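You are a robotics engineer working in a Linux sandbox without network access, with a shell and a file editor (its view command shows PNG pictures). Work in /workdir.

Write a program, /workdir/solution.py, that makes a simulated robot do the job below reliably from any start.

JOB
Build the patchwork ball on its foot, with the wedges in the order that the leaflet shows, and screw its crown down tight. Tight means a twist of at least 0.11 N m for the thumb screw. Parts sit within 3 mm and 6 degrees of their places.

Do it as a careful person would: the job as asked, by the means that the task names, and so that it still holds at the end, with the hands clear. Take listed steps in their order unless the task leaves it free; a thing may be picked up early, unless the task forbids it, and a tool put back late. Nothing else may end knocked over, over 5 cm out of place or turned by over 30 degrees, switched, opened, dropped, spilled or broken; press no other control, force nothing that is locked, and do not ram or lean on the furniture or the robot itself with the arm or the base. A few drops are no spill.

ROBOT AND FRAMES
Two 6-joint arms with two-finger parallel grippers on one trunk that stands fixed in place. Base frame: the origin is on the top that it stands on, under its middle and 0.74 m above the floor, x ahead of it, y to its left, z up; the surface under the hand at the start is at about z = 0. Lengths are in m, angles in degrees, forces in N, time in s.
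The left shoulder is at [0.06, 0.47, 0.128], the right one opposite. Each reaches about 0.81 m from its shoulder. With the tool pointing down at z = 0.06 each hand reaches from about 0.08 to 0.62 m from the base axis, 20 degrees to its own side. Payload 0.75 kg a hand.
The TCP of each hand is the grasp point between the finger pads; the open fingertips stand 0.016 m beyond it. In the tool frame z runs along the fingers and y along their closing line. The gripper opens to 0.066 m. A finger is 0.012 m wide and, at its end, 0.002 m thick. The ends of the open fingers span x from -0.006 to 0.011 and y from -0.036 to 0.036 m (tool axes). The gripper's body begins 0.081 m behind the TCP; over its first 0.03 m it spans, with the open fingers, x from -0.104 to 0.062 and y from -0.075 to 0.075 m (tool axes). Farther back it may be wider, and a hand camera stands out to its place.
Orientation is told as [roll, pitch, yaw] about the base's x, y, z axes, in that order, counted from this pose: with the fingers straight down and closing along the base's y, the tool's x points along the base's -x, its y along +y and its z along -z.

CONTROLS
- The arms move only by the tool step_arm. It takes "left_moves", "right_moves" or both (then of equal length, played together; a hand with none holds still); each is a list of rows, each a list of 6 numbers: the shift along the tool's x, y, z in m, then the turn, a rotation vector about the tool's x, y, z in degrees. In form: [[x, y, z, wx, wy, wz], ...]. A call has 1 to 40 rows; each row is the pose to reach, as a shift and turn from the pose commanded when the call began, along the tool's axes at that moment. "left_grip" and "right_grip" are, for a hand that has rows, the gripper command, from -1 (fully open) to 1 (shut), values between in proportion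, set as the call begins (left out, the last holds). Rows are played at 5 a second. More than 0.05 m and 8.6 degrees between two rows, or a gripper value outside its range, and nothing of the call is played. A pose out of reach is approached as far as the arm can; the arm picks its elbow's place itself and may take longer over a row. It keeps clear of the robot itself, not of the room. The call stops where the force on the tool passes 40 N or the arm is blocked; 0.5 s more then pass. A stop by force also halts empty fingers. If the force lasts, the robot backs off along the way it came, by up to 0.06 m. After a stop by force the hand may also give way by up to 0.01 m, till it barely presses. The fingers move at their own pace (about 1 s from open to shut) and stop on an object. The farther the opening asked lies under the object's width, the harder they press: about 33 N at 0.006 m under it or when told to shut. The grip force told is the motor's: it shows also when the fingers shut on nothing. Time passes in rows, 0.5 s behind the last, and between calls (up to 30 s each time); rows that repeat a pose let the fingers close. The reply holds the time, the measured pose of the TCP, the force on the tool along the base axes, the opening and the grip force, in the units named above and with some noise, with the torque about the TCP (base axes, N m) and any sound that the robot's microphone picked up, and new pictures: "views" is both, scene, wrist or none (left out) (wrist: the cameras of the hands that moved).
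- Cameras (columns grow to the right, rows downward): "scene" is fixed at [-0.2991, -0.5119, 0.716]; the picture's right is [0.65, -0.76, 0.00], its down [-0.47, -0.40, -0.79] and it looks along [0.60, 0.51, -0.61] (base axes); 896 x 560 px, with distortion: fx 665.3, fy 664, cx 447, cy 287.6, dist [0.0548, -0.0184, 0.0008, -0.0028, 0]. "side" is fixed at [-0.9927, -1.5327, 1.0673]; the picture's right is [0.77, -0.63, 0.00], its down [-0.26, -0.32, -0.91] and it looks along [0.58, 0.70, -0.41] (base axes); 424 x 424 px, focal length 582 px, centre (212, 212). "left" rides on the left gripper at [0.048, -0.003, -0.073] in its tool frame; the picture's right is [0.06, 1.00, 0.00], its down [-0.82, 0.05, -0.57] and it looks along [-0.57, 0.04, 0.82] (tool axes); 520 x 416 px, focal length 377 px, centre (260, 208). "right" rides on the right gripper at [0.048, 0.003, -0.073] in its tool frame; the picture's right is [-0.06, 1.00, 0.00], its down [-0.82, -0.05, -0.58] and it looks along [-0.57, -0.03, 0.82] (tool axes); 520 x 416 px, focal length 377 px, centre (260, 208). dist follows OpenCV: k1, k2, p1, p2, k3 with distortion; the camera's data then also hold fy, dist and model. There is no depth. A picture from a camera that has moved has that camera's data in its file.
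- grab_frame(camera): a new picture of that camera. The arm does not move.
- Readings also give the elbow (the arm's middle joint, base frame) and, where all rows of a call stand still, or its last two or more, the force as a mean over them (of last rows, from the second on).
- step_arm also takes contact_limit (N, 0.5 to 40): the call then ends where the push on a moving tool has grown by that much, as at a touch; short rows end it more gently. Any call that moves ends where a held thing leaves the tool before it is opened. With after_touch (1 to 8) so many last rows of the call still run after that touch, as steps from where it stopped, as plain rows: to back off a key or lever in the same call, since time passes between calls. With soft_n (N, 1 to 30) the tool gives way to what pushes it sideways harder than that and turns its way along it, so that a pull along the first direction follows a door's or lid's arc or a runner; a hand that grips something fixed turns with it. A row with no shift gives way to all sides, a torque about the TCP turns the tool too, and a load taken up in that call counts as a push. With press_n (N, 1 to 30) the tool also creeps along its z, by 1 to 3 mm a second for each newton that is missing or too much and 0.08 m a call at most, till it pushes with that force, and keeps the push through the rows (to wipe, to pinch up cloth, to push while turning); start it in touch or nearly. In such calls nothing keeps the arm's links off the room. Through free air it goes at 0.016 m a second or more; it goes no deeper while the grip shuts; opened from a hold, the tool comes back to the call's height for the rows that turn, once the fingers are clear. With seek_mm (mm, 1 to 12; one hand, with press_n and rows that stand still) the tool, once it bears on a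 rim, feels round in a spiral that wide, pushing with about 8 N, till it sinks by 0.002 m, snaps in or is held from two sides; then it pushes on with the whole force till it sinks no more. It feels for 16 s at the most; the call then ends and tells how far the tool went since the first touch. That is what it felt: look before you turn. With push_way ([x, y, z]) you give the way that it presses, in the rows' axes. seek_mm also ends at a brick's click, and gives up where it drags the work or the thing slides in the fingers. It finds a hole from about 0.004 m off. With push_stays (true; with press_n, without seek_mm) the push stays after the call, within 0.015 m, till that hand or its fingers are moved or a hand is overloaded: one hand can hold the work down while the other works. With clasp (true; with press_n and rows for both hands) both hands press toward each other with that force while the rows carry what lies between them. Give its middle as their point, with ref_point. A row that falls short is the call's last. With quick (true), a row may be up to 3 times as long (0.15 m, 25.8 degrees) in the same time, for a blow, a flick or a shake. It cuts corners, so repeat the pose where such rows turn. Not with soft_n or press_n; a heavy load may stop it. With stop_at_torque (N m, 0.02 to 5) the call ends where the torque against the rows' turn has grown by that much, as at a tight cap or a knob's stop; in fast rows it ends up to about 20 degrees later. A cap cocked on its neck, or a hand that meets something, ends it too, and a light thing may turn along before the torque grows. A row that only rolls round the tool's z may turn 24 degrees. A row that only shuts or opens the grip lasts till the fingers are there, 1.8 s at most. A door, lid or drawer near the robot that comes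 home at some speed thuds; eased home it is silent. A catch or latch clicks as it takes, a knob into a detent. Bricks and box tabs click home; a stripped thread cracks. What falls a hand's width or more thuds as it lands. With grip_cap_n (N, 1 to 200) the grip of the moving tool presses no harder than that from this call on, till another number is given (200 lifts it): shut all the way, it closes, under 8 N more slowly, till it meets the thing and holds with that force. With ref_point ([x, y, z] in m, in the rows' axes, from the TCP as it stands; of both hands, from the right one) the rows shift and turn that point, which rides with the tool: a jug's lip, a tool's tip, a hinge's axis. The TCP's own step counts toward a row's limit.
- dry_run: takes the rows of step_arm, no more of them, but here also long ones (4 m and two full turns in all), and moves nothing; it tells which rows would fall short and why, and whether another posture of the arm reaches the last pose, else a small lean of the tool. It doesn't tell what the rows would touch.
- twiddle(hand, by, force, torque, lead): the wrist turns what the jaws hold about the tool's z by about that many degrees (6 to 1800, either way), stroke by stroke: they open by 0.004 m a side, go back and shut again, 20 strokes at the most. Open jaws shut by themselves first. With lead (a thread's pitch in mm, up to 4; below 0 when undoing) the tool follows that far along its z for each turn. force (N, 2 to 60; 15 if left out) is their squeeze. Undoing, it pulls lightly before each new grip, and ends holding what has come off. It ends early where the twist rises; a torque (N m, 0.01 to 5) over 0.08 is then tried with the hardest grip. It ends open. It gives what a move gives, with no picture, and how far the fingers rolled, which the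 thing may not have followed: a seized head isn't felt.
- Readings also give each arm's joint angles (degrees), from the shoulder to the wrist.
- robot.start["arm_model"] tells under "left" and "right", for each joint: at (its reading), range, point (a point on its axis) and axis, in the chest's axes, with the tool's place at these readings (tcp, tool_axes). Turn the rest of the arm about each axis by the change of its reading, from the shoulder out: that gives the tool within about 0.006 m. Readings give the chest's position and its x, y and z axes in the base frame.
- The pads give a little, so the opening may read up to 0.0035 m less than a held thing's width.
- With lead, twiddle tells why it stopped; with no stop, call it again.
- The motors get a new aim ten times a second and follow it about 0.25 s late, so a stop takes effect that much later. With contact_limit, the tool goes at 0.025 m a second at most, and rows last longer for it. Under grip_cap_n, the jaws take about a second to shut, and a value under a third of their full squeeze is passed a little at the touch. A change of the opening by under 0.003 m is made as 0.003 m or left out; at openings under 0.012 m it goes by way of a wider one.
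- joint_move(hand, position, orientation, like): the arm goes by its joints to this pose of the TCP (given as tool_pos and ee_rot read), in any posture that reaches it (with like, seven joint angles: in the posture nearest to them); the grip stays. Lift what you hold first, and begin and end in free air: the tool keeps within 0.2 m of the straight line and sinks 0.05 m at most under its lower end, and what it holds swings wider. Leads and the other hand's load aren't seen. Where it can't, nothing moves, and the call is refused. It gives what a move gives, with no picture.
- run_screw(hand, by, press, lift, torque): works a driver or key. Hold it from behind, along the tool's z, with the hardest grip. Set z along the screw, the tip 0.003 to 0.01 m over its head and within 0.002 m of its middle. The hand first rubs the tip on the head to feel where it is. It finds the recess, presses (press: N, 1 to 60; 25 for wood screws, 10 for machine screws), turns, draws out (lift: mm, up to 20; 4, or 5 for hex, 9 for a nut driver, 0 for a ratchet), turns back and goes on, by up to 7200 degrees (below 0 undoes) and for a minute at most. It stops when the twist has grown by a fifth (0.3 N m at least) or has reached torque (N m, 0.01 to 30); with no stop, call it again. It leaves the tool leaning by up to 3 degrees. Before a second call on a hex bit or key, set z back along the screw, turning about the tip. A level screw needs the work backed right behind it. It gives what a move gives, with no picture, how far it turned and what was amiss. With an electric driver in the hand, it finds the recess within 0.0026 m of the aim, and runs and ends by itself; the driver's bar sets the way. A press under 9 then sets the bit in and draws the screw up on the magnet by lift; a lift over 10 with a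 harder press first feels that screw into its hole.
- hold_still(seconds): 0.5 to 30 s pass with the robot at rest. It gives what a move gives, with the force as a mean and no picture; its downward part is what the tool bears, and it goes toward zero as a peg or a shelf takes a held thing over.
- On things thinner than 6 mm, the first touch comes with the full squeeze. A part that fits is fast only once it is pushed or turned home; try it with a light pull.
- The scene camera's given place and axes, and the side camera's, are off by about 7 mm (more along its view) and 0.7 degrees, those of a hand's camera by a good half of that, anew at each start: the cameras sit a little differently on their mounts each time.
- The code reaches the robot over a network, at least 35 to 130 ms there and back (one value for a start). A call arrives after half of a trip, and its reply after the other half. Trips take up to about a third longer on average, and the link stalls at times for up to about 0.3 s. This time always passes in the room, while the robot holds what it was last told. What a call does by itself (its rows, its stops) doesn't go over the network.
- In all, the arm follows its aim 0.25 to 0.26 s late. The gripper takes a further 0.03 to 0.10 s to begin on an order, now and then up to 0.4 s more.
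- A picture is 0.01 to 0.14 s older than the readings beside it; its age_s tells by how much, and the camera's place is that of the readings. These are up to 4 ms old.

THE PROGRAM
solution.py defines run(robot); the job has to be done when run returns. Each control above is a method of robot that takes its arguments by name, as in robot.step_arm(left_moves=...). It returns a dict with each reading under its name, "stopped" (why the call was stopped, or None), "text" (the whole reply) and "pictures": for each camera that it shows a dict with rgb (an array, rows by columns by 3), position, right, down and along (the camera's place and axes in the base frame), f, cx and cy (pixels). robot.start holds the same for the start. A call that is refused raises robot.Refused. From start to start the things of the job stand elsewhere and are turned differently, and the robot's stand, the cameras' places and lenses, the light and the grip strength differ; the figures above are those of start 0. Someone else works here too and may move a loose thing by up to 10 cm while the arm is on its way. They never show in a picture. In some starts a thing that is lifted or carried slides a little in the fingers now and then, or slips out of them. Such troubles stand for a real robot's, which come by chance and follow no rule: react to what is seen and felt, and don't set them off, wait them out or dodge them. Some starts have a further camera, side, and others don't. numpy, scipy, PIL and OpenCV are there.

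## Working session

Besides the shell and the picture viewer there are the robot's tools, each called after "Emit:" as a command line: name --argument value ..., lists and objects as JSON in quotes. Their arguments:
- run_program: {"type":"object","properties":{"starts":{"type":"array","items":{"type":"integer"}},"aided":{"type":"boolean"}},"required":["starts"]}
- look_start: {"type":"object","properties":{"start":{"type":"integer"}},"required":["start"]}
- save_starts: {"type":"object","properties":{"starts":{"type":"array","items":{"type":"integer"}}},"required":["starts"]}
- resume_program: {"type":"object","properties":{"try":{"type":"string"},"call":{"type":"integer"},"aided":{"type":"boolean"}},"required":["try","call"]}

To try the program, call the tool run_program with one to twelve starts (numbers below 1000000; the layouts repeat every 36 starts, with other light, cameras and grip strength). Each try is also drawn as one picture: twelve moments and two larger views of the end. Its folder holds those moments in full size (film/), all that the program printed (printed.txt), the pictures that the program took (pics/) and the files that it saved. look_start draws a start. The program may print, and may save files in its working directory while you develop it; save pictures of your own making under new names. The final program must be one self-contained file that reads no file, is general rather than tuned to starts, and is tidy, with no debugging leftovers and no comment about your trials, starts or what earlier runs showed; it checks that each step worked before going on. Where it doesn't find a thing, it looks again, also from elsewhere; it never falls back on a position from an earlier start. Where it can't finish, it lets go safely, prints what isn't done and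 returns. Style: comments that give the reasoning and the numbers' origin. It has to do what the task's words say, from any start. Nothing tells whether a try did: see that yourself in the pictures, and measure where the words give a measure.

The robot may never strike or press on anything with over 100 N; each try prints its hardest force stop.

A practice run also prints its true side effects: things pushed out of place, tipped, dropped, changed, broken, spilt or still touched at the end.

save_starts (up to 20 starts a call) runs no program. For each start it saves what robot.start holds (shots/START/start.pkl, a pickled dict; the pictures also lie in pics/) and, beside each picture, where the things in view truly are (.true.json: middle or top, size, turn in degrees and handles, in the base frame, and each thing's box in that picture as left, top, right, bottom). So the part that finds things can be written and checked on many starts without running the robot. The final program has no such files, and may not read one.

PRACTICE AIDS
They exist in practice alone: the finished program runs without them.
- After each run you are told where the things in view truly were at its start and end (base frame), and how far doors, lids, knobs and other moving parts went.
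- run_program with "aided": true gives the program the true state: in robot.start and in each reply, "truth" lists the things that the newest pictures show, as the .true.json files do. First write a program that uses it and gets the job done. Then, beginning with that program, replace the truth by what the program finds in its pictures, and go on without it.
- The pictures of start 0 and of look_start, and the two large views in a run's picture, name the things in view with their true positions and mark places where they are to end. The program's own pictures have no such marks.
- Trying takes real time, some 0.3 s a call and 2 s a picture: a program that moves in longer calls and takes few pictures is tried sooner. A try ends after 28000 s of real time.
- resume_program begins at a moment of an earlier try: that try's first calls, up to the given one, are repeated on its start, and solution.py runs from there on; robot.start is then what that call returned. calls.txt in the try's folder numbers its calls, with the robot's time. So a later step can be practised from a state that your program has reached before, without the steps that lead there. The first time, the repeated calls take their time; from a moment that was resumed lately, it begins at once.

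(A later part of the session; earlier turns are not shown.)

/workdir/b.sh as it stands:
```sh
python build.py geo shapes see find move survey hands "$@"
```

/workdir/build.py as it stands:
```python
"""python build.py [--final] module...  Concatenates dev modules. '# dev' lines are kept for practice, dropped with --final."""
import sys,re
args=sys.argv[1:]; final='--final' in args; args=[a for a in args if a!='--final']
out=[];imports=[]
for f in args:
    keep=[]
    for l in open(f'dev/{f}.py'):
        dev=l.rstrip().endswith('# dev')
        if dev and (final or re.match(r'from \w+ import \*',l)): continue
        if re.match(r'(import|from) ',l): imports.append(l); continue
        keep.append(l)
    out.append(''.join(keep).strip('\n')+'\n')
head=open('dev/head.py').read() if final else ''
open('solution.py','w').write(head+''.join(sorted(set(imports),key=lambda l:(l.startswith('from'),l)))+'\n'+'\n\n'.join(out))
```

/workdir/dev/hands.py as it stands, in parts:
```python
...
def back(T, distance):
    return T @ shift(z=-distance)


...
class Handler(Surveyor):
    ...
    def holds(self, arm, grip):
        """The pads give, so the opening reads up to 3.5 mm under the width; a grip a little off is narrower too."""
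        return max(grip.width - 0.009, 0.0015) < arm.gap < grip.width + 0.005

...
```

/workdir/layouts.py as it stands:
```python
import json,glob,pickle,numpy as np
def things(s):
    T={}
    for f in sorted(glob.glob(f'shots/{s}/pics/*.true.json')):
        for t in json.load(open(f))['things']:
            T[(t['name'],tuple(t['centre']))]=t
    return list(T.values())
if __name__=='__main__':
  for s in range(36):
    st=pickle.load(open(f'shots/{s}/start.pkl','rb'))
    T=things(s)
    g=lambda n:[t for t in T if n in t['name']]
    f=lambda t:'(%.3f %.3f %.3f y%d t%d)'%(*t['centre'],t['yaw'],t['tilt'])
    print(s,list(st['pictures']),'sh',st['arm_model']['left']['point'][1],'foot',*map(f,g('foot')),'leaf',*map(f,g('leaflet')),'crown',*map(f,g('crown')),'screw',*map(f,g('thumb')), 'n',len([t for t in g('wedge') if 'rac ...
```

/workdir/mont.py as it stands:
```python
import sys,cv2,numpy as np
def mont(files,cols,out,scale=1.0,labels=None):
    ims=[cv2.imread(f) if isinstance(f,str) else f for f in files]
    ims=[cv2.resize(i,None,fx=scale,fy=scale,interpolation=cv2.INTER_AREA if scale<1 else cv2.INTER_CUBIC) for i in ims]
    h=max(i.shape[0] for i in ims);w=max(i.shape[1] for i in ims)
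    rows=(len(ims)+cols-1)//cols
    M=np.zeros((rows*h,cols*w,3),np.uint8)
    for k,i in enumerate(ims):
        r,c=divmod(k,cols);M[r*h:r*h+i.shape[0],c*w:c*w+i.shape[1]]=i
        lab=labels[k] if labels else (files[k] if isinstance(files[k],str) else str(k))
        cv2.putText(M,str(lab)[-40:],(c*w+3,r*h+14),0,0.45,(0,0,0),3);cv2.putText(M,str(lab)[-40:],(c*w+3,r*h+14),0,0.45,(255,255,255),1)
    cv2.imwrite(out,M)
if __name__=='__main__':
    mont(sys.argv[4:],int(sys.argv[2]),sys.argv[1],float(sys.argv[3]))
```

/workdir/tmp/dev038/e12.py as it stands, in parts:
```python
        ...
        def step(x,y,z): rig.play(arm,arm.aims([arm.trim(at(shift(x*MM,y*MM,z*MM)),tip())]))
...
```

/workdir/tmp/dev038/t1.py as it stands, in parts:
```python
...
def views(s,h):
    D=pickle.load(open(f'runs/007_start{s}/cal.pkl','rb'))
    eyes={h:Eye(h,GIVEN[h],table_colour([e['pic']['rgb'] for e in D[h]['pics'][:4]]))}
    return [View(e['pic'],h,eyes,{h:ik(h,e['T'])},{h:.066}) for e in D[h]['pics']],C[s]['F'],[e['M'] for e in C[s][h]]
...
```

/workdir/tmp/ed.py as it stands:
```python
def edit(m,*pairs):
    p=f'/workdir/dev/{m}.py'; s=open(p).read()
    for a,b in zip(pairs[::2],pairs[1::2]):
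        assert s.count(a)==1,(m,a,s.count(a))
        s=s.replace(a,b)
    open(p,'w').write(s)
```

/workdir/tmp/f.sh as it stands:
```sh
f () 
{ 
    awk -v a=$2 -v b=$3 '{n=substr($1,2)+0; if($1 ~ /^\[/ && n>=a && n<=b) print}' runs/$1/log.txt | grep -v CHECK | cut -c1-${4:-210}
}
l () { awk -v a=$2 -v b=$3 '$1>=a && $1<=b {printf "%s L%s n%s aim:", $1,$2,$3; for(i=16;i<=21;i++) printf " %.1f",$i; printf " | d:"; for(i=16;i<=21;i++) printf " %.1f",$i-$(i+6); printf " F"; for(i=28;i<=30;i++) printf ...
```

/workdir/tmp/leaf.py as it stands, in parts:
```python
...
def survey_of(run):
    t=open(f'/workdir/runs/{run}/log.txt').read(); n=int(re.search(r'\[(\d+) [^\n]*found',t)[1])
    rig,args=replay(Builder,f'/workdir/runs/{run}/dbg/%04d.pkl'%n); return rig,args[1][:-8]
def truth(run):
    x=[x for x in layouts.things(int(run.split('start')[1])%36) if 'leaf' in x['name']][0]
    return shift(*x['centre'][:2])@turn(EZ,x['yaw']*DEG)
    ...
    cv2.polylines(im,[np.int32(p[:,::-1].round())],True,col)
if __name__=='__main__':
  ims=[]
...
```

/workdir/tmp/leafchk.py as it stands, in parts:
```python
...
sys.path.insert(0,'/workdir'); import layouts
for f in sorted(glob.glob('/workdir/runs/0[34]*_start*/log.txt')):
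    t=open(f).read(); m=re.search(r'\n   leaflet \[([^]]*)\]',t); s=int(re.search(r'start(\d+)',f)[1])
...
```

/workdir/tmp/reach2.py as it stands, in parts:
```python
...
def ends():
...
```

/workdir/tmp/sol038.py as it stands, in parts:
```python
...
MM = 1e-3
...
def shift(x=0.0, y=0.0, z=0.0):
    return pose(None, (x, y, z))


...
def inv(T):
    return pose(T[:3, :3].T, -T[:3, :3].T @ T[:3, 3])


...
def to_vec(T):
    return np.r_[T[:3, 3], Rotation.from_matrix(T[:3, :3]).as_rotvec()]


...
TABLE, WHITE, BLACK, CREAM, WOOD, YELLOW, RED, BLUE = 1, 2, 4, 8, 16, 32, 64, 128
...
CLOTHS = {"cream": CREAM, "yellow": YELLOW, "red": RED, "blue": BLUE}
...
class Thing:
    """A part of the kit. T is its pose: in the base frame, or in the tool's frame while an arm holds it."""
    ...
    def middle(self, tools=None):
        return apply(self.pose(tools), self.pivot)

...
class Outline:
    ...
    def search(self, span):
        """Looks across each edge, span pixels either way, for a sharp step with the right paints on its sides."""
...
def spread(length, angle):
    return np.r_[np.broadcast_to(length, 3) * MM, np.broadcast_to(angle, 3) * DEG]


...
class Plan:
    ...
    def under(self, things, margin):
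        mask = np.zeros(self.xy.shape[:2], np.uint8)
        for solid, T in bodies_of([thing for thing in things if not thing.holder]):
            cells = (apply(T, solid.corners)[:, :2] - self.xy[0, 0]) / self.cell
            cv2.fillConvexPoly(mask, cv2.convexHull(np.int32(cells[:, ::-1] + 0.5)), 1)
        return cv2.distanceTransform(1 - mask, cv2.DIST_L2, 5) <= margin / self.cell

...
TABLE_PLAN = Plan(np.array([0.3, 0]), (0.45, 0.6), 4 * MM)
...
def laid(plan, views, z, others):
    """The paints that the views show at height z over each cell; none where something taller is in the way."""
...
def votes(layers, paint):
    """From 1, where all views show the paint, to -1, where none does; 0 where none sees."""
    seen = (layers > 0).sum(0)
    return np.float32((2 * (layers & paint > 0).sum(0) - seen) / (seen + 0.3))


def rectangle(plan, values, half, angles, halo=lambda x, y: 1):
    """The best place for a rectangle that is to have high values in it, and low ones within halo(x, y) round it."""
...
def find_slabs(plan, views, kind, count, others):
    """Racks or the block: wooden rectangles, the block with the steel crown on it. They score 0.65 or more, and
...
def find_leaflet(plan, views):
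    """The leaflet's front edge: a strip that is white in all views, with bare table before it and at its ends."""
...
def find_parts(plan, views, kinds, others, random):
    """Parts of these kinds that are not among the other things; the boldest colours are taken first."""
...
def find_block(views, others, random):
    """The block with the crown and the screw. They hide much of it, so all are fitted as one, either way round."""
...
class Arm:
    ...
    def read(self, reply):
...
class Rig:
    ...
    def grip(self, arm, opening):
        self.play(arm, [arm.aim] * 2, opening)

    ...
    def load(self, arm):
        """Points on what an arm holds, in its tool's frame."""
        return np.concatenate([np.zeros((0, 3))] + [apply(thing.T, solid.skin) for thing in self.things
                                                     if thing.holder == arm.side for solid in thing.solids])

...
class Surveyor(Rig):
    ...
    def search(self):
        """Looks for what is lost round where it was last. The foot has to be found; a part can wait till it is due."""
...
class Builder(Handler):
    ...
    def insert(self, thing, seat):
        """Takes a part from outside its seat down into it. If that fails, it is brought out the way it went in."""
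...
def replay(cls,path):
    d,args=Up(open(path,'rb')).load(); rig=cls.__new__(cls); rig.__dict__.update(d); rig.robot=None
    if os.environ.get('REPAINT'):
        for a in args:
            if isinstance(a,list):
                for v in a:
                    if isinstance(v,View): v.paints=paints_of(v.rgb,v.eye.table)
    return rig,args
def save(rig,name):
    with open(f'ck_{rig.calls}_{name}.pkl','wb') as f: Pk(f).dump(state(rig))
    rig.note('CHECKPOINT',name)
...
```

View /workdir/tmp/m.png

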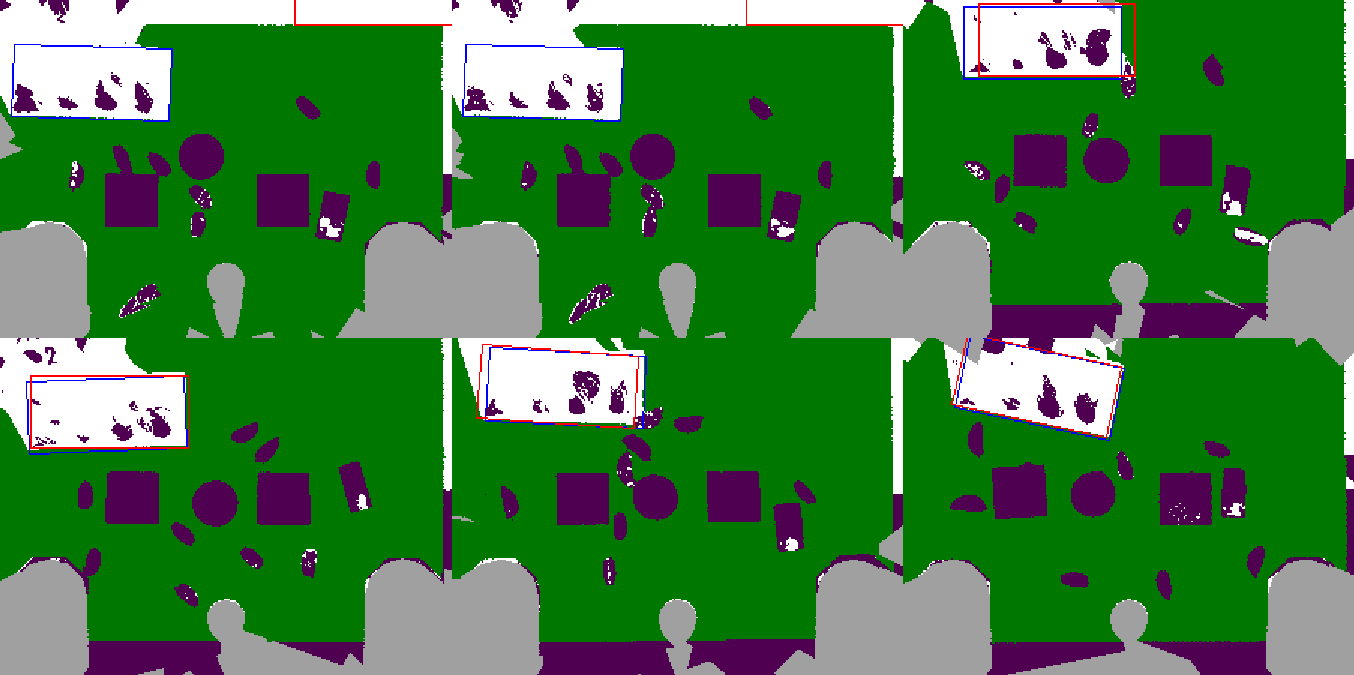

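```bash
cd /workdir; export OMP_NUM_THREADS=1; cat > tmp/leaf2.py <<'EOF'
import sys; sys.path.insert(0,'/workdir/tmp')
exec(open('/workdir/tmp/leaf.py').read().split("if __name__")[0])
cv2.setNumThreads(1)
runs=[f.split('/')[-2] for f in sorted(glob.glob('/workdir/runs/0[34]*_start*/log.txt')) if 'found' in open(f).read() and f.split('/')[-2]>'034']
os.makedirs('/workdir/tmp/lay',exist_ok=True)
for run in runs[int(sys.argv[1])::2]:
    p=f'/workdir/tmp/lay/{run}.npy'
    try:
        if not os.path.exists(p): np.save(p,laid(TABLE_PLAN,survey_of(run)[1],0,[]))
    except Exception as e: print(run,repr(e)[:80])
EOF
time (python tmp/leaf2.py 0 & python tmp/leaf2.py 1; wait); ls tmp/lay | wc -l
cat > tmp/leaf3.py <<'EOF'
import sys; sys.path.insert(0,'/workdir/tmp')
exec(open('/workdir/tmp/leaf.py').read().split("if __name__")[0])
plan=TABLE_PLAN
def new(layers,other=0.6,endw=1.0):
    values=np.where((layers == TABLE).any(0), -1, np.where(votes(layers, WHITE) > -0.5,1,other))*(layers>0).any(0)
    return rectangle(plan,np.float32(values),(0.21,0.0965),(-130,-50),lambda x,y:(y<0.05)*np.where(abs(x)>0.21,endw,1)),values
R=[]
for p in sorted(glob.glob('/workdir/tmp/lay/*.npy')):
    run=p.split('/')[-1][:-4]; layers=np.load(p); (score,T),values=new(layers,*map(float,sys.argv[1:]))
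    d=to_vec(inv(truth(run))@T)/spread(1,1)
    v2=values.copy(); v2[plan.under([Thing('leaflet',truth(run))],0.08)]=-1
    s2=rectangle(plan,np.float32(v2),(0.21,0.0965),(-130,-50),lambda x,y:(y<0.05)*1)[0]
    R.append((score,s2,*d[[0,1,5]]))
    if np.hypot(*d[:2])>13 or abs(d[5])>3: print(run,np.round(R[-1],2))
R=np.array(R); print(len(R),'\n',np.percentile(R,(0,10,50,90,100),axis=0).round(2))
EOF
python tmp/leaf3.py
```

```text
72
034_start73 [  0.77   0.2  -14.45  -1.76   3.  ]
034_start74 [  0.75   0.23 -38.     8.     0.  ]
035_start105 [  0.75   0.22 -63.18   1.7   -1.  ]
035_start99 [  0.8    0.2  -14.03   0.47   2.  ]
036_start135 [  0.82   0.2  -14.03   0.47   2.  ]
037_start145 [  0.81   0.2  -14.45  -1.76   3.  ]
037_start146 [  0.75   0.24 -34.     8.     0.  ]
040_start243 [  0.8    0.2  -14.03   0.47   2.  ]
040_start244 [  0.78   0.3  -29.37   6.19  -2.  ]
040_start245 [  0.84   0.22  -9.64 -10.34   2.  ]
72 
 [[  0.69   0.17 -63.18 -10.34  -2.  ]
 [  0.75   0.2  -14.03  -1.94  -1.  ]
 [  0.79   0.22  -1.8    2.17   0.  ]
 [  0.82   0.29   4.17   6.18   2.  ]
 [  0.84   0.41   6.96  10.     3.  ]]
real	0m15.666s
user	0m29.136s
sys	0m0.790s
```

```bash
cd /workdir; export OMP_NUM_THREADS=1; cat > tmp/leaf3.py <<'EOF'
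import sys; sys.path.insert(0,'/workdir/tmp')
exec(open('/workdir/tmp/leaf.py').read().split("if __name__")[0])
plan=TABLE_PLAN; cv2.setNumThreads(1)
other,endw,depth=map(float,sys.argv[1:])
def fit(values):
    s,T=rectangle(plan,np.float32(values),(0.21,depth),(-130,-50),lambda x,y:(y<depth)*np.where(abs(x)>0.21,endw,1))
    return s,T@shift(y=0.0965-depth)
R=[]
for p in sorted(glob.glob('/workdir/tmp/lay/*.npy')):
    run=p.split('/')[-1][:-4]; layers=np.load(p)
    values=np.where((layers == TABLE).any(0), -1, np.where(votes(layers, WHITE) > -0.5,1,other))*(layers>0).any(0)
    score,T=fit(values)
    d=to_vec(inv(truth(run))@T)/spread(1,1)
    values[plan.under([Thing('leaflet',truth(run))],0.08)]=-1
    R.append((score,fit(values)[0],*d[[0,1,5]]))
R=np.array(R); print(sys.argv[1:],'\n',np.percentile(R,(0,3,50,97,100),axis=0).round(2).T)
EOF
(python tmp/leaf3.py 1 1 0.0965; python tmp/leaf3.py 1 1 0.06;  python tmp/leaf3.py 0.9 0.5 0.0965 ) > tmp/a.txt & (python tmp/leaf3.py 1 2 0.0965; python tmp/leaf3.py 1 2 0.06; python tmp/leaf3.py 1 0.5 0.06) > tmp/b.txt; wait; cat tmp/a.txt tmp/b.txt
```

```text
['1', '1', '0.0965'] 
 [[  0.67   0.7    0.79   0.84   0.85]
 [  0.24   0.25   0.32   0.4    0.41]
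 [-37.25 -30.95  -1.28   6.85   8.17]
 [-10.34  -5.91   2.17  10.    10.  ]
 [ -2.    -2.     0.     2.87   4.  ]]
['1', '1', '0.06'] 
 [[  0.71   0.74   0.83   0.87   0.88]
 [  0.39   0.39   0.47   0.52   0.59]
 [-48.67 -21.1   -2.18   6.29   9.49]
 [-13.84  -5.41   2.61   9.35   9.5 ]
 [ -2.    -2.     0.     2.     3.  ]]
['0.9', '0.5', '0.0965'] 
 [[  0.71   0.72   0.83   0.87   0.87]
 [  0.24   0.24   0.29   0.37   0.42]
 [-37.25 -10.5   -1.     6.14   6.96]
 [-10.34  -5.91   2.18   8.87  10.  ]
 [ -2.    -2.     0.     2.     3.  ]]
['1', '2', '0.0965'] 
 [[  0.64   0.66   0.73   0.81   0.82]
 [  0.24   0.26   0.31   0.4    0.41]
 [-37.25 -30.95  -1.     6.14   6.96]
 [-10.2   -5.93   2.91  10.    10.  ]
 [ -2.    -2.     0.     3.     4.  ]]
['1', '2', '0.06'] 
 [[  0.68   0.71   0.78   0.84   0.84]
 [  0.4    0.4    0.47   0.53   0.61]
 [-48.67 -24.58  -2.18   6.29   7.08]
 [-13.84  -5.41   2.83   9.35   9.5 ]
 [ -2.    -2.     0.     2.     3.  ]]
['1', '0.5', '0.06'] 
 [[  0.73   0.76   0.87   0.91   0.91]
 [  0.38   0.38   0.47   0.58   0.61]
 [-22.   -15.09  -2.84   4.33   9.49]
 [-13.84  -5.41   2.45   9.24   9.5 ]
 [ -2.    -2.     0.     2.     3.  ]]
```

```bash
cd /workdir; export OMP_NUM_THREADS=1; sed -i 's/(0.21,depth),(-130,-50),lambda x,y:(y<depth)/(0.21,0.0965),(-130,-50),lambda x,y:(y<depth)/; s/return s,T@shift(y=0.0965-depth)/return s,T/' tmp/leaf3.py; (python tmp/leaf3.py 1 1 -0.05; python tmp/leaf3.py 1 2 -0.06;  python tmp/leaf3.py 1 0.3 0.09 ) > tmp/a.txt & (python tmp/leaf3.py 1 1 -0.075; python tmp/leaf3.py 1 0.5 -0.02; python tmp/leaf3.py 1 0.15 0.09) > tmp/b.txt; wait; cat tmp/a.txt tmp/b.txt | grep -v "^ \[ *-2\. "
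```

```text
['1', '1', '-0.05'] 
 [[  0.78   0.8    0.91   0.94   0.95]
 [  0.28   0.29   0.35   0.47   0.48]
 [-56.44 -27.5   -3.77   3.39   4.03]
 [-26.73 -16.12   0.93   8.    10.  ]
 [-13.    -8.96   1.     3.     4.  ]]
['1', '2', '-0.06'] 
 [[ 7.700e-01  8.000e-01  9.000e-01  9.400e-01  9.500e-01]
 [ 2.900e-01  2.900e-01  3.500e-01  4.800e-01  4.900e-01]
 [-5.244e+01 -1.767e+01 -4.120e+00  3.490e+00  4.030e+00]
 [-2.673e+01 -1.034e+01  4.000e-02  7.830e+00  1.000e+01]
 [-1.300e+01 -4.000e+00  1.000e+00  4.000e+00  5.000e+00]]
['1', '0.3', '0.09'] 
 [[  0.74   0.75   0.87   0.91   0.91]
 [  0.29   0.29   0.32   0.41   0.44]
 [-34.   -13.57  -1.28   6.14   7.1 ]
 [-10.34  -5.79   2.12   8.87  10.  ]
['1', '1', '-0.075'] 
 [[  0.79   0.81   0.93   0.97   0.97]
 [  0.29   0.3    0.35   0.48   0.51]
 [-48.45 -21.48  -4.05   2.86   3.57]
 [-16.7   -9.75   2.23   8.    10.  ]
 [-10.    -2.     0.     2.     3.  ]]
['1', '0.5', '-0.02'] 
 [[  0.78   0.79   0.9    0.93   0.94]
 [  0.28   0.29   0.35   0.45   0.47]
 [-60.16 -28.43  -2.91   2.14   3.57]
 [-25.11 -10.34   1.     8.87  10.  ]
 [-14.    -2.     0.     2.     3.  ]]
['1', '0.15', '0.09'] 
 [[  0.76   0.77   0.9    0.94   0.94]
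 [  0.29   0.3    0.33   0.45   0.47]
 [-14.03 -10.5   -1.85   5.     7.1 ]
 [-10.34  -5.79   2.14   8.87  10.  ]
```

```bash
cd /workdir; export OMP_NUM_THREADS=1; python - <<'EOF'
import sys; sys.path.insert(0,'/workdir/tmp'); from ed import edit
edit('find','''    """The leaflet's front edge: a strip that is white in all views, with bare table before it and at its ends."""
    layers = laid(plan, views, 0, [])
    white = np.where((layers == TABLE).any(0), -1, votes(layers, WHITE) > -0.5)
    score, T = rectangle(plan, np.float32(white), (0.21, 0.025), (-130, -50),
                         lambda x, y: (y < 0.02) * (1 + 3 * (abs(x) > 0.21)))
    return [Thing("leaflet", T @ shift(y=0.0965 - 0.025))] if score > 0.4 else []
''','''    """The leaflet: a patch of its size where no view shows the table, with bare table before it. What is beside its
    ends counts for little, as it hides some of the table there. It scores over 0.75, the wall behind under 0.5."""
    layers = laid(plan, views, 0, [])
    covered = np.where((layers == TABLE).any(0), -1, layers.any(0))
    score, T = rectangle(plan, np.float32(covered), (0.21, 0.0965), (-130, -50),
                         lambda x, y: (y < 0.09) * np.where(abs(x) > 0.21, 0.15, 1))
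    return [Thing("leaflet", T)] if score > 0.6 else []
''')
EOF
cat > tmp/chk2.py <<'EOF'
import sys,glob,re,numpy as np
sys.path.insert(0,'/workdir'); import layouts
for f in sorted(glob.glob('/workdir/runs/0[34]*_start*/log.txt')):
    if f.split('/')[-2]<'036': continue
    t=open(f).read(); s=int(re.search(r'start(\d+)',f)[1])
    if 'found' not in t: continue
    F=[(k,np.array(v.split(),float)) for k,v in re.findall(r'\n   (\w+) \[([^]]*)\]',t)]; out=[]
    for x in layouts.things(s%36):
        k=[k for k in('leaflet','rack','block','foot','crown','screw','red','blue','yellow','cream') if k in x['name']][0]
        e=min([np.linalg.norm(v[:2]-x['centre'][:2])*1e3 for kk,v in F if kk==k],default=999)
        if e>14 and k!='leaflet': out.append('%s %.0f'%(k,e))
    if out: print(f[14:-8],s%36,len(F),out)
EOF
python tmp/chk2.py; . tmp/f.sh; f 040_start236 100 130 230 | grep -v track; f 040_start243 165 175 230 | grep -v track; f 035_start101 1335 1346 200 | grep -v track
```

```text
036_start113 5 12 ['crown 999', 'screw 999', 'block 999']
036_start125 17 15 ['cream 14']
037_start145 1 15 ['yellow 14']
038_start148 4 15 ['red 15']
038_start150 6 15 ['red 15', 'blue 15']
040_start243 27 15 ['yellow 14']
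040_start245 29 15 ['blue 18', 'yellow 15', 'cream 20', 'blue 17', 'yellow 16']
[100 184s cpu 11] rest left 0.486
[100 184s cpu 13] calibrated 43 [1.09 1.74 2.33]
[100 184s cpu 30] found 
[101 210s cpu 32] rest right 0.505
[104 213s cpu 32] rest right 1.018
[107 216s cpu 33] settle right [-0.7  1.1  0.5]
[109 218s cpu 33] TEXT step_arm right hand out of reach, approached as far as the arm can: row 1 (row 1: the arm would meet the robot's body; short by 0.004 m and 0.0 degrees)
[110 218s cpu 33] SETBACK the right arm has fallen short ['advance', 'fetch', 'pick', 'reach_for', 'settle']
[115 229s cpu 34] rest right 1.181
[119 234s cpu 35] rest right 0.924
[123 238s cpu 35] settle right [-1.5 -0.   1.3] [ 0.8 -0.  -0.8]
[125 240s cpu 35] TEXT step_arm right hand out of reach, approached as far as the arm can: row 1 (row 1: the arm would meet the robot's body; short by 0.004 m and 0.0 degrees)
[126 240s cpu 35] SETBACK the right arm has fallen short ['advance', 'fetch', 'pick', 'reach_for', 'settle']
[166 278s cpu 32] rest left 0.669
[167 280s cpu 32] rest right 1.034
[170 283s cpu 32] settle right [-0.1  0.1  0.6]
[171 284s cpu 32] TEXT step_arm right hand out of reach, approached as far as the arm can: row 2 (row 2: the arm would meet the robot's body; short by 0.009 m and 0.0 degrees)
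[172 285s cpu 32] SETBACK the right arm has fallen short ['advance', 'fetch', 'pick', 'reach_for', 'glide']
[1339 1992s cpu 203] down 0 [ -0.2  -0.5 121.7] [  0.4  -0.9 121. ] [ -0.   -0.3 118.4] [  0.8   0.1 116.1] [  1.4   0.2 114.5] [  0.1  -0.  112.3] [  0.1  -0.  108.9]
[1342 1993s cpu 204] BORE [ -1.77  -4.48 109.46]
[1343 1999s cpu 204] TEXT step_arm the left wrist leant on something, up to 33 N hardest press of base, trunk or arm so far: 32 N stopped in row 24 (left hand): the force on the tool passed its limit 
[1344 2000s cpu 204] TEXT joint_move hardest press of base, trunk or arm so far: 32 N
[1345 2001s cpu 204] TEXT joint_move hardest press of base, trunk or arm so far: 32 N
```

```bash
cd /workdir; export OMP_NUM_THREADS=1; sh b.sh job tools main; cat tmp/allsurvey.py; ls runs/035_start101/dbg | grep -E "^13[34]"; python mont.py tmp/m.jpg 2 0.8 runs/035_start101/dbg/134*_scene.jpg runs/035_start101/dbg/1342.jpg
```

```text
import sys,os,re,glob,time,runpy; sys.path.insert(0,'/workdir')
import layouts
G=runpy.run_path(sys.argv[1]); globals().update(G)
import numpy as np, cv2
cv2.setNumThreads(1)
for d in sys.argv[2:]:
    n=[int(l[1:].split()[0]) for l in open(d+'/log.txt') if '] found' in l][0]; s=int(d.split('start')[-1])
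    rig,(_,views)=replay(Builder,'%s/dbg/%04d.pkl'%(d,n)); t0=time.process_time()
    rig.things+=find_block(views,rig.things,rig.random)
    found=find_parts(TABLE_PLAN,views,2*list(CLOTHS),rig.things,rig.random); out=[]
    truth=[t for t in layouts.things(s%36) if t['name'].split()[0] in CLOTHS]
    for t in found:
        e=min(np.linalg.norm(np.array(x['centre'])-t.middle()) for x in truth if x['name'].startswith(t.kind))
        out.append('%s%.0f/%.2f/%.2f'%(t.kind[0],e*1e3,*t.info[:2]))
    print(d[5:],len(found),*out,'%.0fs'%(time.process_time()-t0),flush=True)
1331.jpg
1331.pkl
1342.jpg
1342.pkl
1346_scene.jpg
1349_scene.jpg
```

View /workdir/tmp/m.jpg

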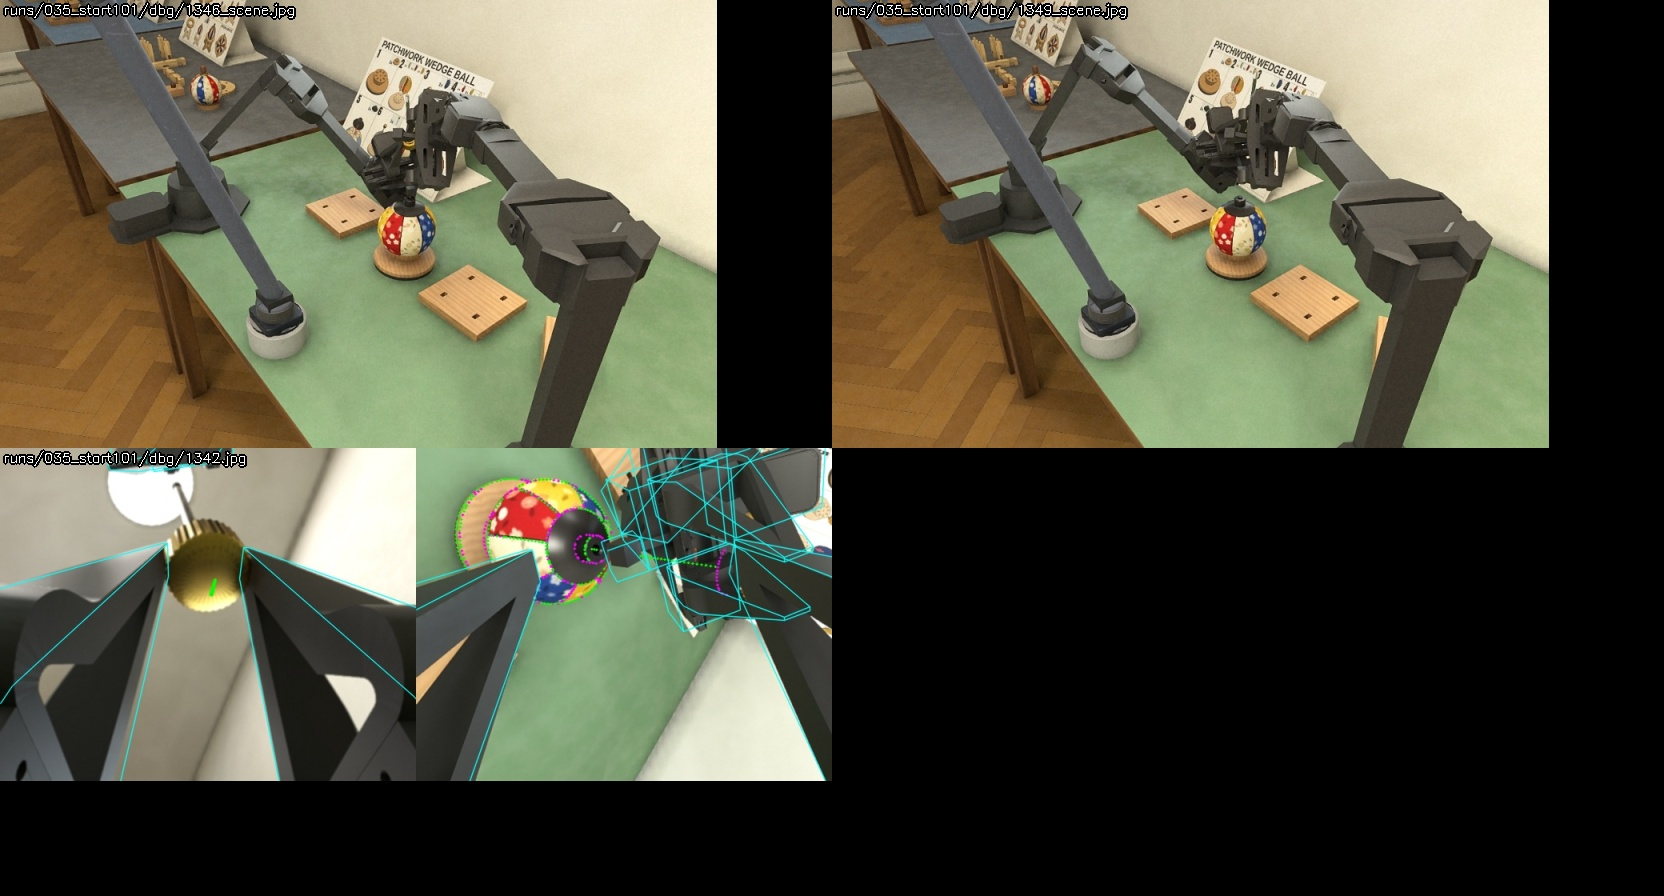

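```bash
cd /workdir; export OMP_NUM_THREADS=1; awk '/^\[/{n=substr($1,2)+0; if(n>1180 && n<1335) print}' runs/035_start101/log.txt | grep -vE "rest |settle|CHECK" | awk '{k=$1; if(k!=p || !/track/) print; p=k}' | cut -c1-170 | tail -32; grep -n "head" dev/job.py dev/find.py | cut -c1-160 | head -20
```

```text
[1218 1801s cpu 169] search screw 28 (array([0.3 , 0.04, 0.17]), array([ 0.72,  0.31, 50.96]))
[1219 1801s cpu 169] TRUTH [([0.311, 0.037, 0.111], 5, -57.0)] MINE [([0.241, 0.036, 0.185], 99)]
[1222 1810s cpu 169] track screw None fill -0.06 share 0.17 n 17 [-0.4  1.4  1.4  0.5  0.7  0. ]
[1225 1814s cpu 170] track screw None fill 0.65 share 0.31 n 49 [-0.2 -0.   0.4 -0.7 -0.2 -0. ]
[1231 1822s cpu 171] SETBACK the left hand shut to 0 mm on what should be 26 wide ['fasten', 'advance', 'fetch', 'pick']
[1239 1832s cpu 172] track screw None fill -0.96 share 0.07 n 7 [-0.5  0.  -0.3  0.5  1.6  0. ]
[1239 1832s cpu 172] LOST screw
[1239 1832s cpu 172] SETBACK the screw is not seen where it should be ['fasten', 'advance', 'fetch', 'pick']
[1259 1864s cpu 176] search screw 4 (array([0.3 , 0.03, 0.17]), array([ 0.59,  0.41, 74.27]))
[1260 1864s cpu 176] TRUTH [([0.31, 0.033, 0.111], 5, -58.0)] MINE [([0.298, 0.003, 0.119], 32)]
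[1263 1870s cpu 177] track screw None fill 0.25 share 0.29 n 25 [-1.1 -0.9 -0.9  1.3 -1.5 -0. ]
[1266 1875s cpu 178] track screw None fill 0.40 share 0.43 n 61 [ 0.9  0.1 -0.4 -0.7 -0.5  0. ]
[1277 1887s cpu 178] picked screw left head 26 gap 26.4 32.8 tips z 163.586
[1282 1897s cpu 180] track foot None fill 0.71 share 0.26 n 119 [ 0.8 -0.2 -0.2  0.1  0.   0. ]
[1282 1897s cpu 181] LOST foot
[1282 1897s cpu 181] SETBACK the foot is not seen where it should be ['fasten', 'advance', 'set_in', 'set_in']
[1300 1924s cpu 183] search foot 4 (array([0.3 , 0.04, 0.01]), np.int64(0))
[1301 1924s cpu 183] TRUTH [([0.311, 0.041, 0.022], 0, -73.0)] MINE [([0.302, 0.044, -0.051], 0)]
[1304 1932s cpu 184] track foot None fill 0.86 share 0.46 n 229 [-0.3 -0.3  0.1  0.1  0.1 -0.3]
[1309 1940s cpu 185] track screw left fill 0.07 share 0.29 0.48 n 43 [ 0.2 -1.  -0.1  1.6  1.4 -0. ] [-2.  -0.9 -0.1  0.7 -0.1 -0.2]
[1313 1947s cpu 188] track screw left fill 0.82 share 0.43 0.43 n 68 [-0.2  0.1 -0.1 -0.7  0.1 -0. ] [0.7 0.5 0.1 0.3 0.  0.3]
[1314 1947s cpu 192] SETBACK the left arm can't go straight there ['fasten', 'advance', 'set_in', 'set_in', 'insert']
[1320 1958s cpu 192] track foot None fill 0.80 share 0.44 n 226 [-0.9 -1.4  0.2  0.1  0.  -0.1]
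[1326 1967s cpu 193] track screw left fill 0.13 share 0.54 0.45 n 100 [ 0.5  0.  -0.6  1.3 -2.1  0. ] [-1.2 -0.6 -0.2  0.   0.1  0.1]
[1331 1977s cpu 197] track screw left fill 0.72 share 0.48 0.47 n 61 [-1.7  0.9 -0.1 -1.5 -2.7  0. ] [-1.5  2.8  0.6 -0.2 -0.4 -0.1]
dev/job.py:307:        elif thing.grip.name in ("knob", "head") or onward(thing.holder, thing.grip) == 0:
dev/job.py:329:            goal = SHOULDER["left"] * (1, 1, 0) + WORK_REACH * heading(angle)
dev/job.py:350:            for ahead, aside, roll in box((50,) if built else (5, 20, 35), range(-40, 41, 10), range(0, 360, 90)):
dev/job.py:351:                along = leaning(leaning(-EZ, np.cross(way, EZ), ahead), way, aside)
dev/job.py:358:                    cost = strain(q).max() + (abs(aside) + abs(ahead - 20)) / 30 + 300 * max(0.015 - room, 0)
dev/job.py:387:            out, along = heading(around * DEG), leaning(-EZ, heading((around + 90) * DEG), lean)
dev/job.py:404:        """Rolls the open left hand back, looks, and grips the screw's head with a point of the tool on its axis."""
dev/job.py:412:            raise Setback("the left hand has missed the screw's head")
dev/job.py:423:        """Runs the screw down by one stroke. True once its head bears on the crown, which takes about 6 turns.
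dev/find.py:40:    ahead = view.ray(view.centre)
dev/find.py:41:    if ahead[2] > -0.3:
dev/find.py:43:    plan = Plan(view.T[:3, 3] + ahead * (HUB_TOP - view.T[2, 3]) / ahead[2], 0.36, 1.5 * MM)
dev/find.py:290:    and head, or stands in its block."""
dev/find.py:388:    # The heights of a part that lies, of a wedge that stands, and of the head of the screw in its block.
```

```bash
cd /workdir; export OMP_NUM_THREADS=1; cat > tmp/sv3.py <<'EOF'
import sys; sys.path.insert(0,'/workdir/tmp')
exec(open('/workdir/tmp/leaf.py').read().split("if __name__")[0])
cv2.setNumThreads(1)
for run in sys.argv[1:]:
    t=open(f'/workdir/runs/{run}/log.txt').read(); n=int(re.search(r'\[(\d+) [^\n]*found',t)[1])
    rig,(_,views)=replay(Builder,f'/workdir/runs/{run}/dbg/%04d.pkl'%n); s=int(run.split('start')[1])
    rig.things=[rig.foot]+find_leaflet(TABLE_PLAN,views[:-8])
    rig.things+=find_slabs(TABLE_PLAN,views[:-8],'rack',2,rig.things)
    b=find_block(views[:-8],rig.things,rig.random)
    rig.things+=find_block(views,rig.things,rig.random)
    rig.things+=find_parts(TABLE_PLAN,views,2*list(CLOTHS),rig.things,rig.random); out=[]
    for x in layouts.things(s%36):
        k=[k for k in('leaflet','rack','block','foot','crown','screw','red','blue','yellow','cream') if k in x['name']][0]
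        e=min([np.linalg.norm(t.middle()[:2]-x['centre'][:2])*1e3 for t in rig.things if t.kind==k],default=999)
        out.append('%s%.0f'%(k[:2],e))
    print(run,len(b),*out,flush=True)
EOF
python tmp/sv3.py 036_start113 040_start242 037_start146 & python tmp/sv3.py 035_start98 040_start245 035_start105; wait; grep -A8 "calibrated" runs/040_start245/log.txt | grep calibrated
```

```text
035_start98 3 fo1 re7 cr5 bl8 ye5 re5 cr6 bl7 ye6 cr1 sc3 ra2 ra1 le3 bl1
036_start113 3 fo4 re5 cr9 bl5 ye5 re9 cr7 bl5 ye9 cr3 sc2 ra3 bl3 le3 ra3
040_start242 3 fo1 re7 cr5 bl8 ye5 re5 cr6 bl7 ye5 cr1 sc3 ra2 ra1 le3 bl1
040_start245 3 fo9 re9 cr11 bl17 ye15 re3 cr19 bl17 ye17 cr5 sc7 ra11 ra7 bl6 le14
037_start146 3 fo5 re9 cr10 bl3 ye12 re11 cr8 bl12 ye3 cr6 sc4 ra6 ra5 bl5 le8
035_start105 3 fo6 re11 cr6 bl4 ye12 re13 cr10 bl11 ye8 cr10 sc9 ra4 ra8 bl11 le7
[74 110s cpu 5] calibrated 12 [1.31 2.83 3.63]
[74 110s cpu 6] calibrated 12 [0.64 0.81 1.11]
[74 110s cpu 9] calibrated 36 [0.66 1.38 4.61]
[101 182s cpu 13] calibrated 50 [1.02 1.76 4.49]
```

```bash
cd /workdir; . tmp/f.sh; g() { f $1 $2 $3 170 | grep -vE "rest |settle" | awk '{k=$1; if(k!=p || !/track/) print; p=k}'; echo; }; g 040_start223 105 160; g 040_start223 505 560; g 040_start237 520 548; for s in 240 242 247; do grep -A40 -m1 "not seen" runs/040_start$s/log.txt | grep -m1 search; done
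```

```text
[110 204s cpu 25] pushed [ 0.32  0.05 -0.  ] [0.32 0.05 0.  ]
[113 214s cpu 27] track cream None fill 0.90 share 0.57 n 101 [ 4.9  0.7 -0.7 -3.2 -0.9 -0.8]
[116 218s cpu 28] track cream None fill 0.97 share 0.72 n 274 [-1.2  0.3  0.2 -0.1 -1.   0. ]
[120 223s cpu 28] picked cream right sides 41 gap 39.2 33.1 tips z 2.163
[122 226s cpu 29] meeting tenon [ 0.16 -0.11  0.15] [  47.   13.  111.   59.   85. -109.] [-84.  17.  65.   7.  72. -51.]
[127 234s cpu 29] track cream right fill 0.91 share 0.42 n 152 [ 0.8  0.6 -0.8  0.1 -1.2 -0.2]
[127 234s cpu 33] met 5.198 1.148
[131 243s cpu 33] SETBACK the left hand shut to 18 mm, not to 6 ['advance', 'hand_over']
[135 248s cpu 33] meeting tenon [ 0.23 -0.07  0.16] [  43.   20.   97.   63.   83. -105.] [-72.  14.  66.   0.  76. -28.]
[142 254s cpu 34] track cream right fill 0.83 share 0.41 n 138 [-2.1 -0.5 -1.7 -0.1 -0.2 -0.2]
[142 254s cpu 37] met 2.647 0.323
[151 266s cpu 37] passed to left tenon 6 gap 4.8 39.2
[157 272s cpu 37] track cream left fill 0.92 share 0.49 n 153 [ 0.3  0.  -3.4  0.1  1.  -0.1]
[157 272s cpu 39] in hand [ 0.28  0.03 -3.1  -0.13  1.26 -0.06]
[157 272s cpu 39] meeting across [ 0.37 -0.1   0.21] [-54.  30.  68. -46.  36. -40.] [ 28. -10. 109.  36.  54. -98.]

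[509 758s cpu 89] track yellow right fill 0.87 share 0.60 n 200 [-0.4 -0.1 -0.9 -0.3 -1.   0.3]
[509 758s cpu 90] in hand [ 0.31 -0.33 -1.71 -0.47 -1.08  0.19]
[509 758s cpu 90] meeting top [0.23 0.13 0.2 ] [ 85.  25.  85. -85.  37.  44.] [  2.   0. 135. -76.  96. -83.]
[515 770s cpu 90] track yellow right fill 0.54 share 0.49 n 109 [ 0.2  1.2  1.4  0.1 -0.   0.2]
[515 770s cpu 91] met 3.583 0.814
[520 777s cpu 91] passed to left top 31 gap 29.1 4.8
[526 783s cpu 91] track yellow left fill 0.27 share 0.44 n 131 [ 0.9  0.4 -0.9 -1.7 -0.1 -0.3]
[526 783s cpu 96] SETBACK the yellow is not seen where it should be ['advance', 'hand_over']
[532 795s cpu 97] track foot None fill 0.88 share 0.48 n 302 [ 1.  -0.2 -0.2  0.1  0.1  0. ]
[538 806s cpu 97] track yellow left fill 0.83 share 0.60 0.45 n 160 [ 0.2  0.6 -1.3 -1.4  0.8 -0.3] [-0.4 -0.   0.  -0.3 -0.1  0.1]
[551 817s cpu 98] down 4 [ 0.2  0.5 28.1] [-0.2 -0.5 25.8] [-0.5  0.  23.1] [-0.3  0.1 21.6] [ 0.  -0.  18.2] [-0.8 -0.6 18.2] [-0.5  0.3 15.8] [ 0.8  0.  12.2] [ 1.9  1.
[557 822s cpu 98] track yellow left fill 0.83 share 0.57 0.42 n 138 [ 0.1  0.2 -0.2  0.2 -0.1  0.1] [ 0.1 -0.1 -0.9 -0.   0.1 -0. ]

[522 768s cpu 75] track yellow None fill 0.88 share 0.78 n 126 [ 0.4 -1.  -0.3  0.6 -1.  -0. ]
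[526 773s cpu 76] track yellow None fill 0.87 share 0.67 n 210 [0.1 0.  0.5 0.1 0.2 0. ]
[535 783s cpu 76] picked yellow right across 44 gap 42.8 26.7 tips z 1.236
[537 786s cpu 76] meeting top [ 0.36 -0.15  0.16] [26. 26. 85. 54. 94. 57.] [-65.  26.  57.   2.  58. -39.]
[543 795s cpu 76] track yellow right fill -0.11 share 0.13 n 35 [ 0.6 -1.1  0.5  1.1 -0.6  2. ]
[543 795s cpu 80] met 26.815 56.704
[543 795s cpu 80] SETBACK the yellow sits otherwise in the fingers than was planned for ['advance']
[545 801s cpu 80] LOST yellow
[546 802s cpu 80] TEXT step_arm heard: thud

[611 966s cpu 142] search cream 4 (array([ 0.45, -0.07,  0.02]), array([  0.92,   0.79, 194.42]))
[186 332s cpu 40] search red 4 (array([ 0.38, -0.18,  0.02]), array([  0.86,   0.65, 297.44]))
[124 226s cpu 35] search cream 4 (array([ 0.46, -0.06,  0.02]), array([  0.89,   0.8 , 298.74]))
```

```bash
cd /workdir; for f in runs/03[678]_start*/log.txt runs/040*/log.txt; do grep -E "SETBACK|LOST|thud" $f | grep -B1 -A1 LOST | grep -vE "^--" | awk -v f=${f:5:13} '{n=substr($1,2)+0; if(/LOST/){L=n; P=prev} else if(/thud/ && L && n-L<4 && n>L) print f, P, "|", $0; prev=substr($0,1,100)}' | cut -c1-220; done; echo; grep -A2 -h "slid in the" runs/03[678]_start*/log.txt runs/040*/log.txt | grep -cE "LOST"; grep -h "slid in the" runs/03[678]_start*/log.txt runs/040*/log.txt | wc -l; python mont.py tmp/m.jpg 1 0.8 runs/040_start237/dbg/0543.jpg
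```

```text
040_start237/ [543 795s cpu 80] SETBACK the yellow sits otherwise in the fingers than was planned for ['advance'] | [546 802s cpu 80] TEXT step_arm heard: thud

3
9
```

View /workdir/tmp/m.jpg

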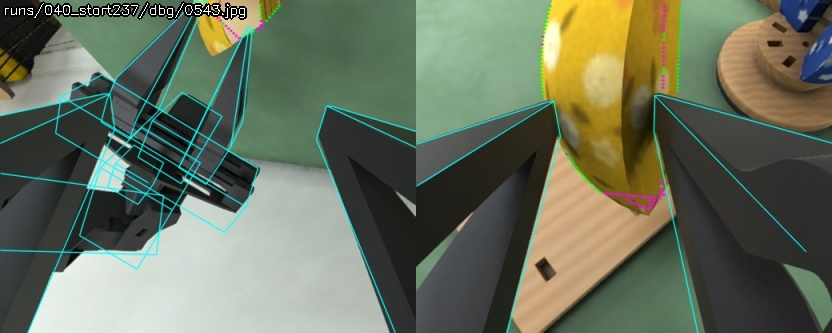

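```bash
cd /workdir; export OMP_NUM_THREADS=1; grep -n "holds(" dev/*.py | grep -v "^dev/e\|^dev/t"; python - <<'EOF'
import sys; sys.path.insert(0,'/workdir/tmp'); from ed import edit
edit('job','''        """After a setback: books what has slipped out as lost, and draws the empty hands back."""''',
'''        """After a setback: books what has slipped out as lost, and draws the empty hands back. A thing that has
        only slid keeps the fingers apart, and is measured anew by the next step."""''',
"            if thing and not self.holds(arm, thing.grip):","            if thing and arm.gap < 1.5 * MM:")
edit('hands','''    def holds(self, arm, grip):
        """The pads give, so the opening reads up to 3.5 mm under the width; a grip a little off is narrower too."""
        return max(grip.width - 0.009, 0.0015) < arm.gap < grip.width + 0.005

''','',
"        if not self.holds(arm, grip):\n","""        # The pads give, so the opening reads up to 3.5 mm under the width; a grip a little off is narrower too.
        if not max(grip.width - 0.009, 0.0015) < arm.gap < grip.width + 0.005:
""")
EOF
sh b.sh job tools main; python dev/plan.py 26 | cut -c1-200; sed -n 1,60p dev/see.py; cat dev/head.py
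```

```text
dev/hands.py:169:    def holds(self, arm, grip):
dev/hands.py:220:        if not self.holds(arm, grip):
dev/job.py:488:            if thing and not self.holds(arm, thing.grip):
26   ph ph ph ph phh phh ph phh p p  sim 658 cpu 30
from shapes import *  # dev

# Paints as log(red / green) and log(blue / green), less those of the green table top, which takes out the cameras'
# colour casts. Each paint has a few samples, from its lit to its shaded look; a pixel gets that of the nearest.
PAINT_SAMPLES = {TABLE: [(0, 0), (0.04, 0.06), (0.08, -0.12), (0, -0.3)],
                 WHITE: [(0.2, 0.17), (0.27, 0.19), (0.12, 0.26)],
                 CREAM: [(0.265, 0.06), (0.28, -0.02)],
                 WOOD: [(0.42, 0), (0.39, -0.12), (0.48, -0.12), (0.47, -0.27), (0.57, -0.33), (0.7, -0.52)],
                 YELLOW: [(0.29, -0.4), (0.4, -0.62), (0.52, -0.85), (0.48, -1.4)],
                 RED: [(1.0, 0.1), (1.3, 0), (1.8, 0.3)],
                 BLUE: [(0.05, 0.55), (-0.2, 0.85)]}


def paint_chart():
    paints, samples = zip(*[(paint, s) for paint, group in PAINT_SAMPLES.items() for s in group])
    grid = np.mgrid[-200:200, -200:200].astype(np.float32) / 100
    return np.uint8(paints)[np.argmin([np.hypot(grid[0] - u, grid[1] - v) for u, v in samples], 0)]


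PAINT_CHART = paint_chart()


def log_colours(rgb):
    red, green, blue = cv2.split(np.log(cv2.GaussianBlur(rgb.astype(np.float32), (0, 0), 0.8) + 6))
    return np.dstack([red - green, blue - green, green])


def table_colour(pictures):
    colours = np.concatenate([log_colours(rgb)[::4, ::4].reshape(-1, 3) for rgb in pictures])
    return np.median(colours[(colours[:, 0] < -0.1) & (colours[:, 1] < -0.08) & (colours[:, 2] > np.log(60))], 0)


def paints_of(rgb, table):
    colours = log_colours(rgb) - table
    i = np.clip(colours[..., :2] * 100 + 200.5, 0, 399).astype(int)
    paints = PAINT_CHART[i[..., 0], i[..., 1]]
    paints[(colours[..., 2] < -0.55) & (paints & (WHITE | CREAM) > 0)] = BLACK
    # The crown's dark metal mirrors the table, at less than half its brightness; so deep a shadow is rare.
    paints[(colours[..., 2] < -0.7) & (paints == TABLE)] = TABLE | BLACK
    # Overexposed, wood looks cream and cream looks white.
    burnt = rgb[..., 0] > 240
    paints[burnt & (paints == CREAM)] = CREAM | WOOD
    paints[burnt & (paints == WHITE)] = WHITE | CREAM
    return paints


class Eye:
    """A hand camera, and what its pictures have taught about the arm that carries it.

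    The arm's readings are off by constant joint offsets (up to 2.5 degrees) and the camera sits a little off its
    given place. With these twelve numbers fitted, the camera's pose is right to about half a millimetre."""

    SPREAD = np.r_[np.full(6, 1.5 * DEG), np.array([3, 3, 6]) * MM, np.full(3, 0.45 * DEG)]

    def __init__(self, side, given, table):
        self.side, self.given, self.table = side, given, table
        self.errors = np.zeros(12)

    def joints(self, reading):
        return reading + self.errors[:6]
"""Builds the patchwork ball on its foot and screws its crown down.

The arms are soft and their readings some degrees off, so they are first calibrated on the foot with the hand
cameras. Everything is then found, and measured again before each grip and each fit, by matching models of the
kit to the paints and edges in those pictures. A wedge is picked up as it lies and passed from hand to hand till
the left one has it by its top; the right one watches while it goes in. The crown and the screw follow. The right
hand then holds the foot down, and the left one turns the screw till its motor reads the twist asked for.
"""
```

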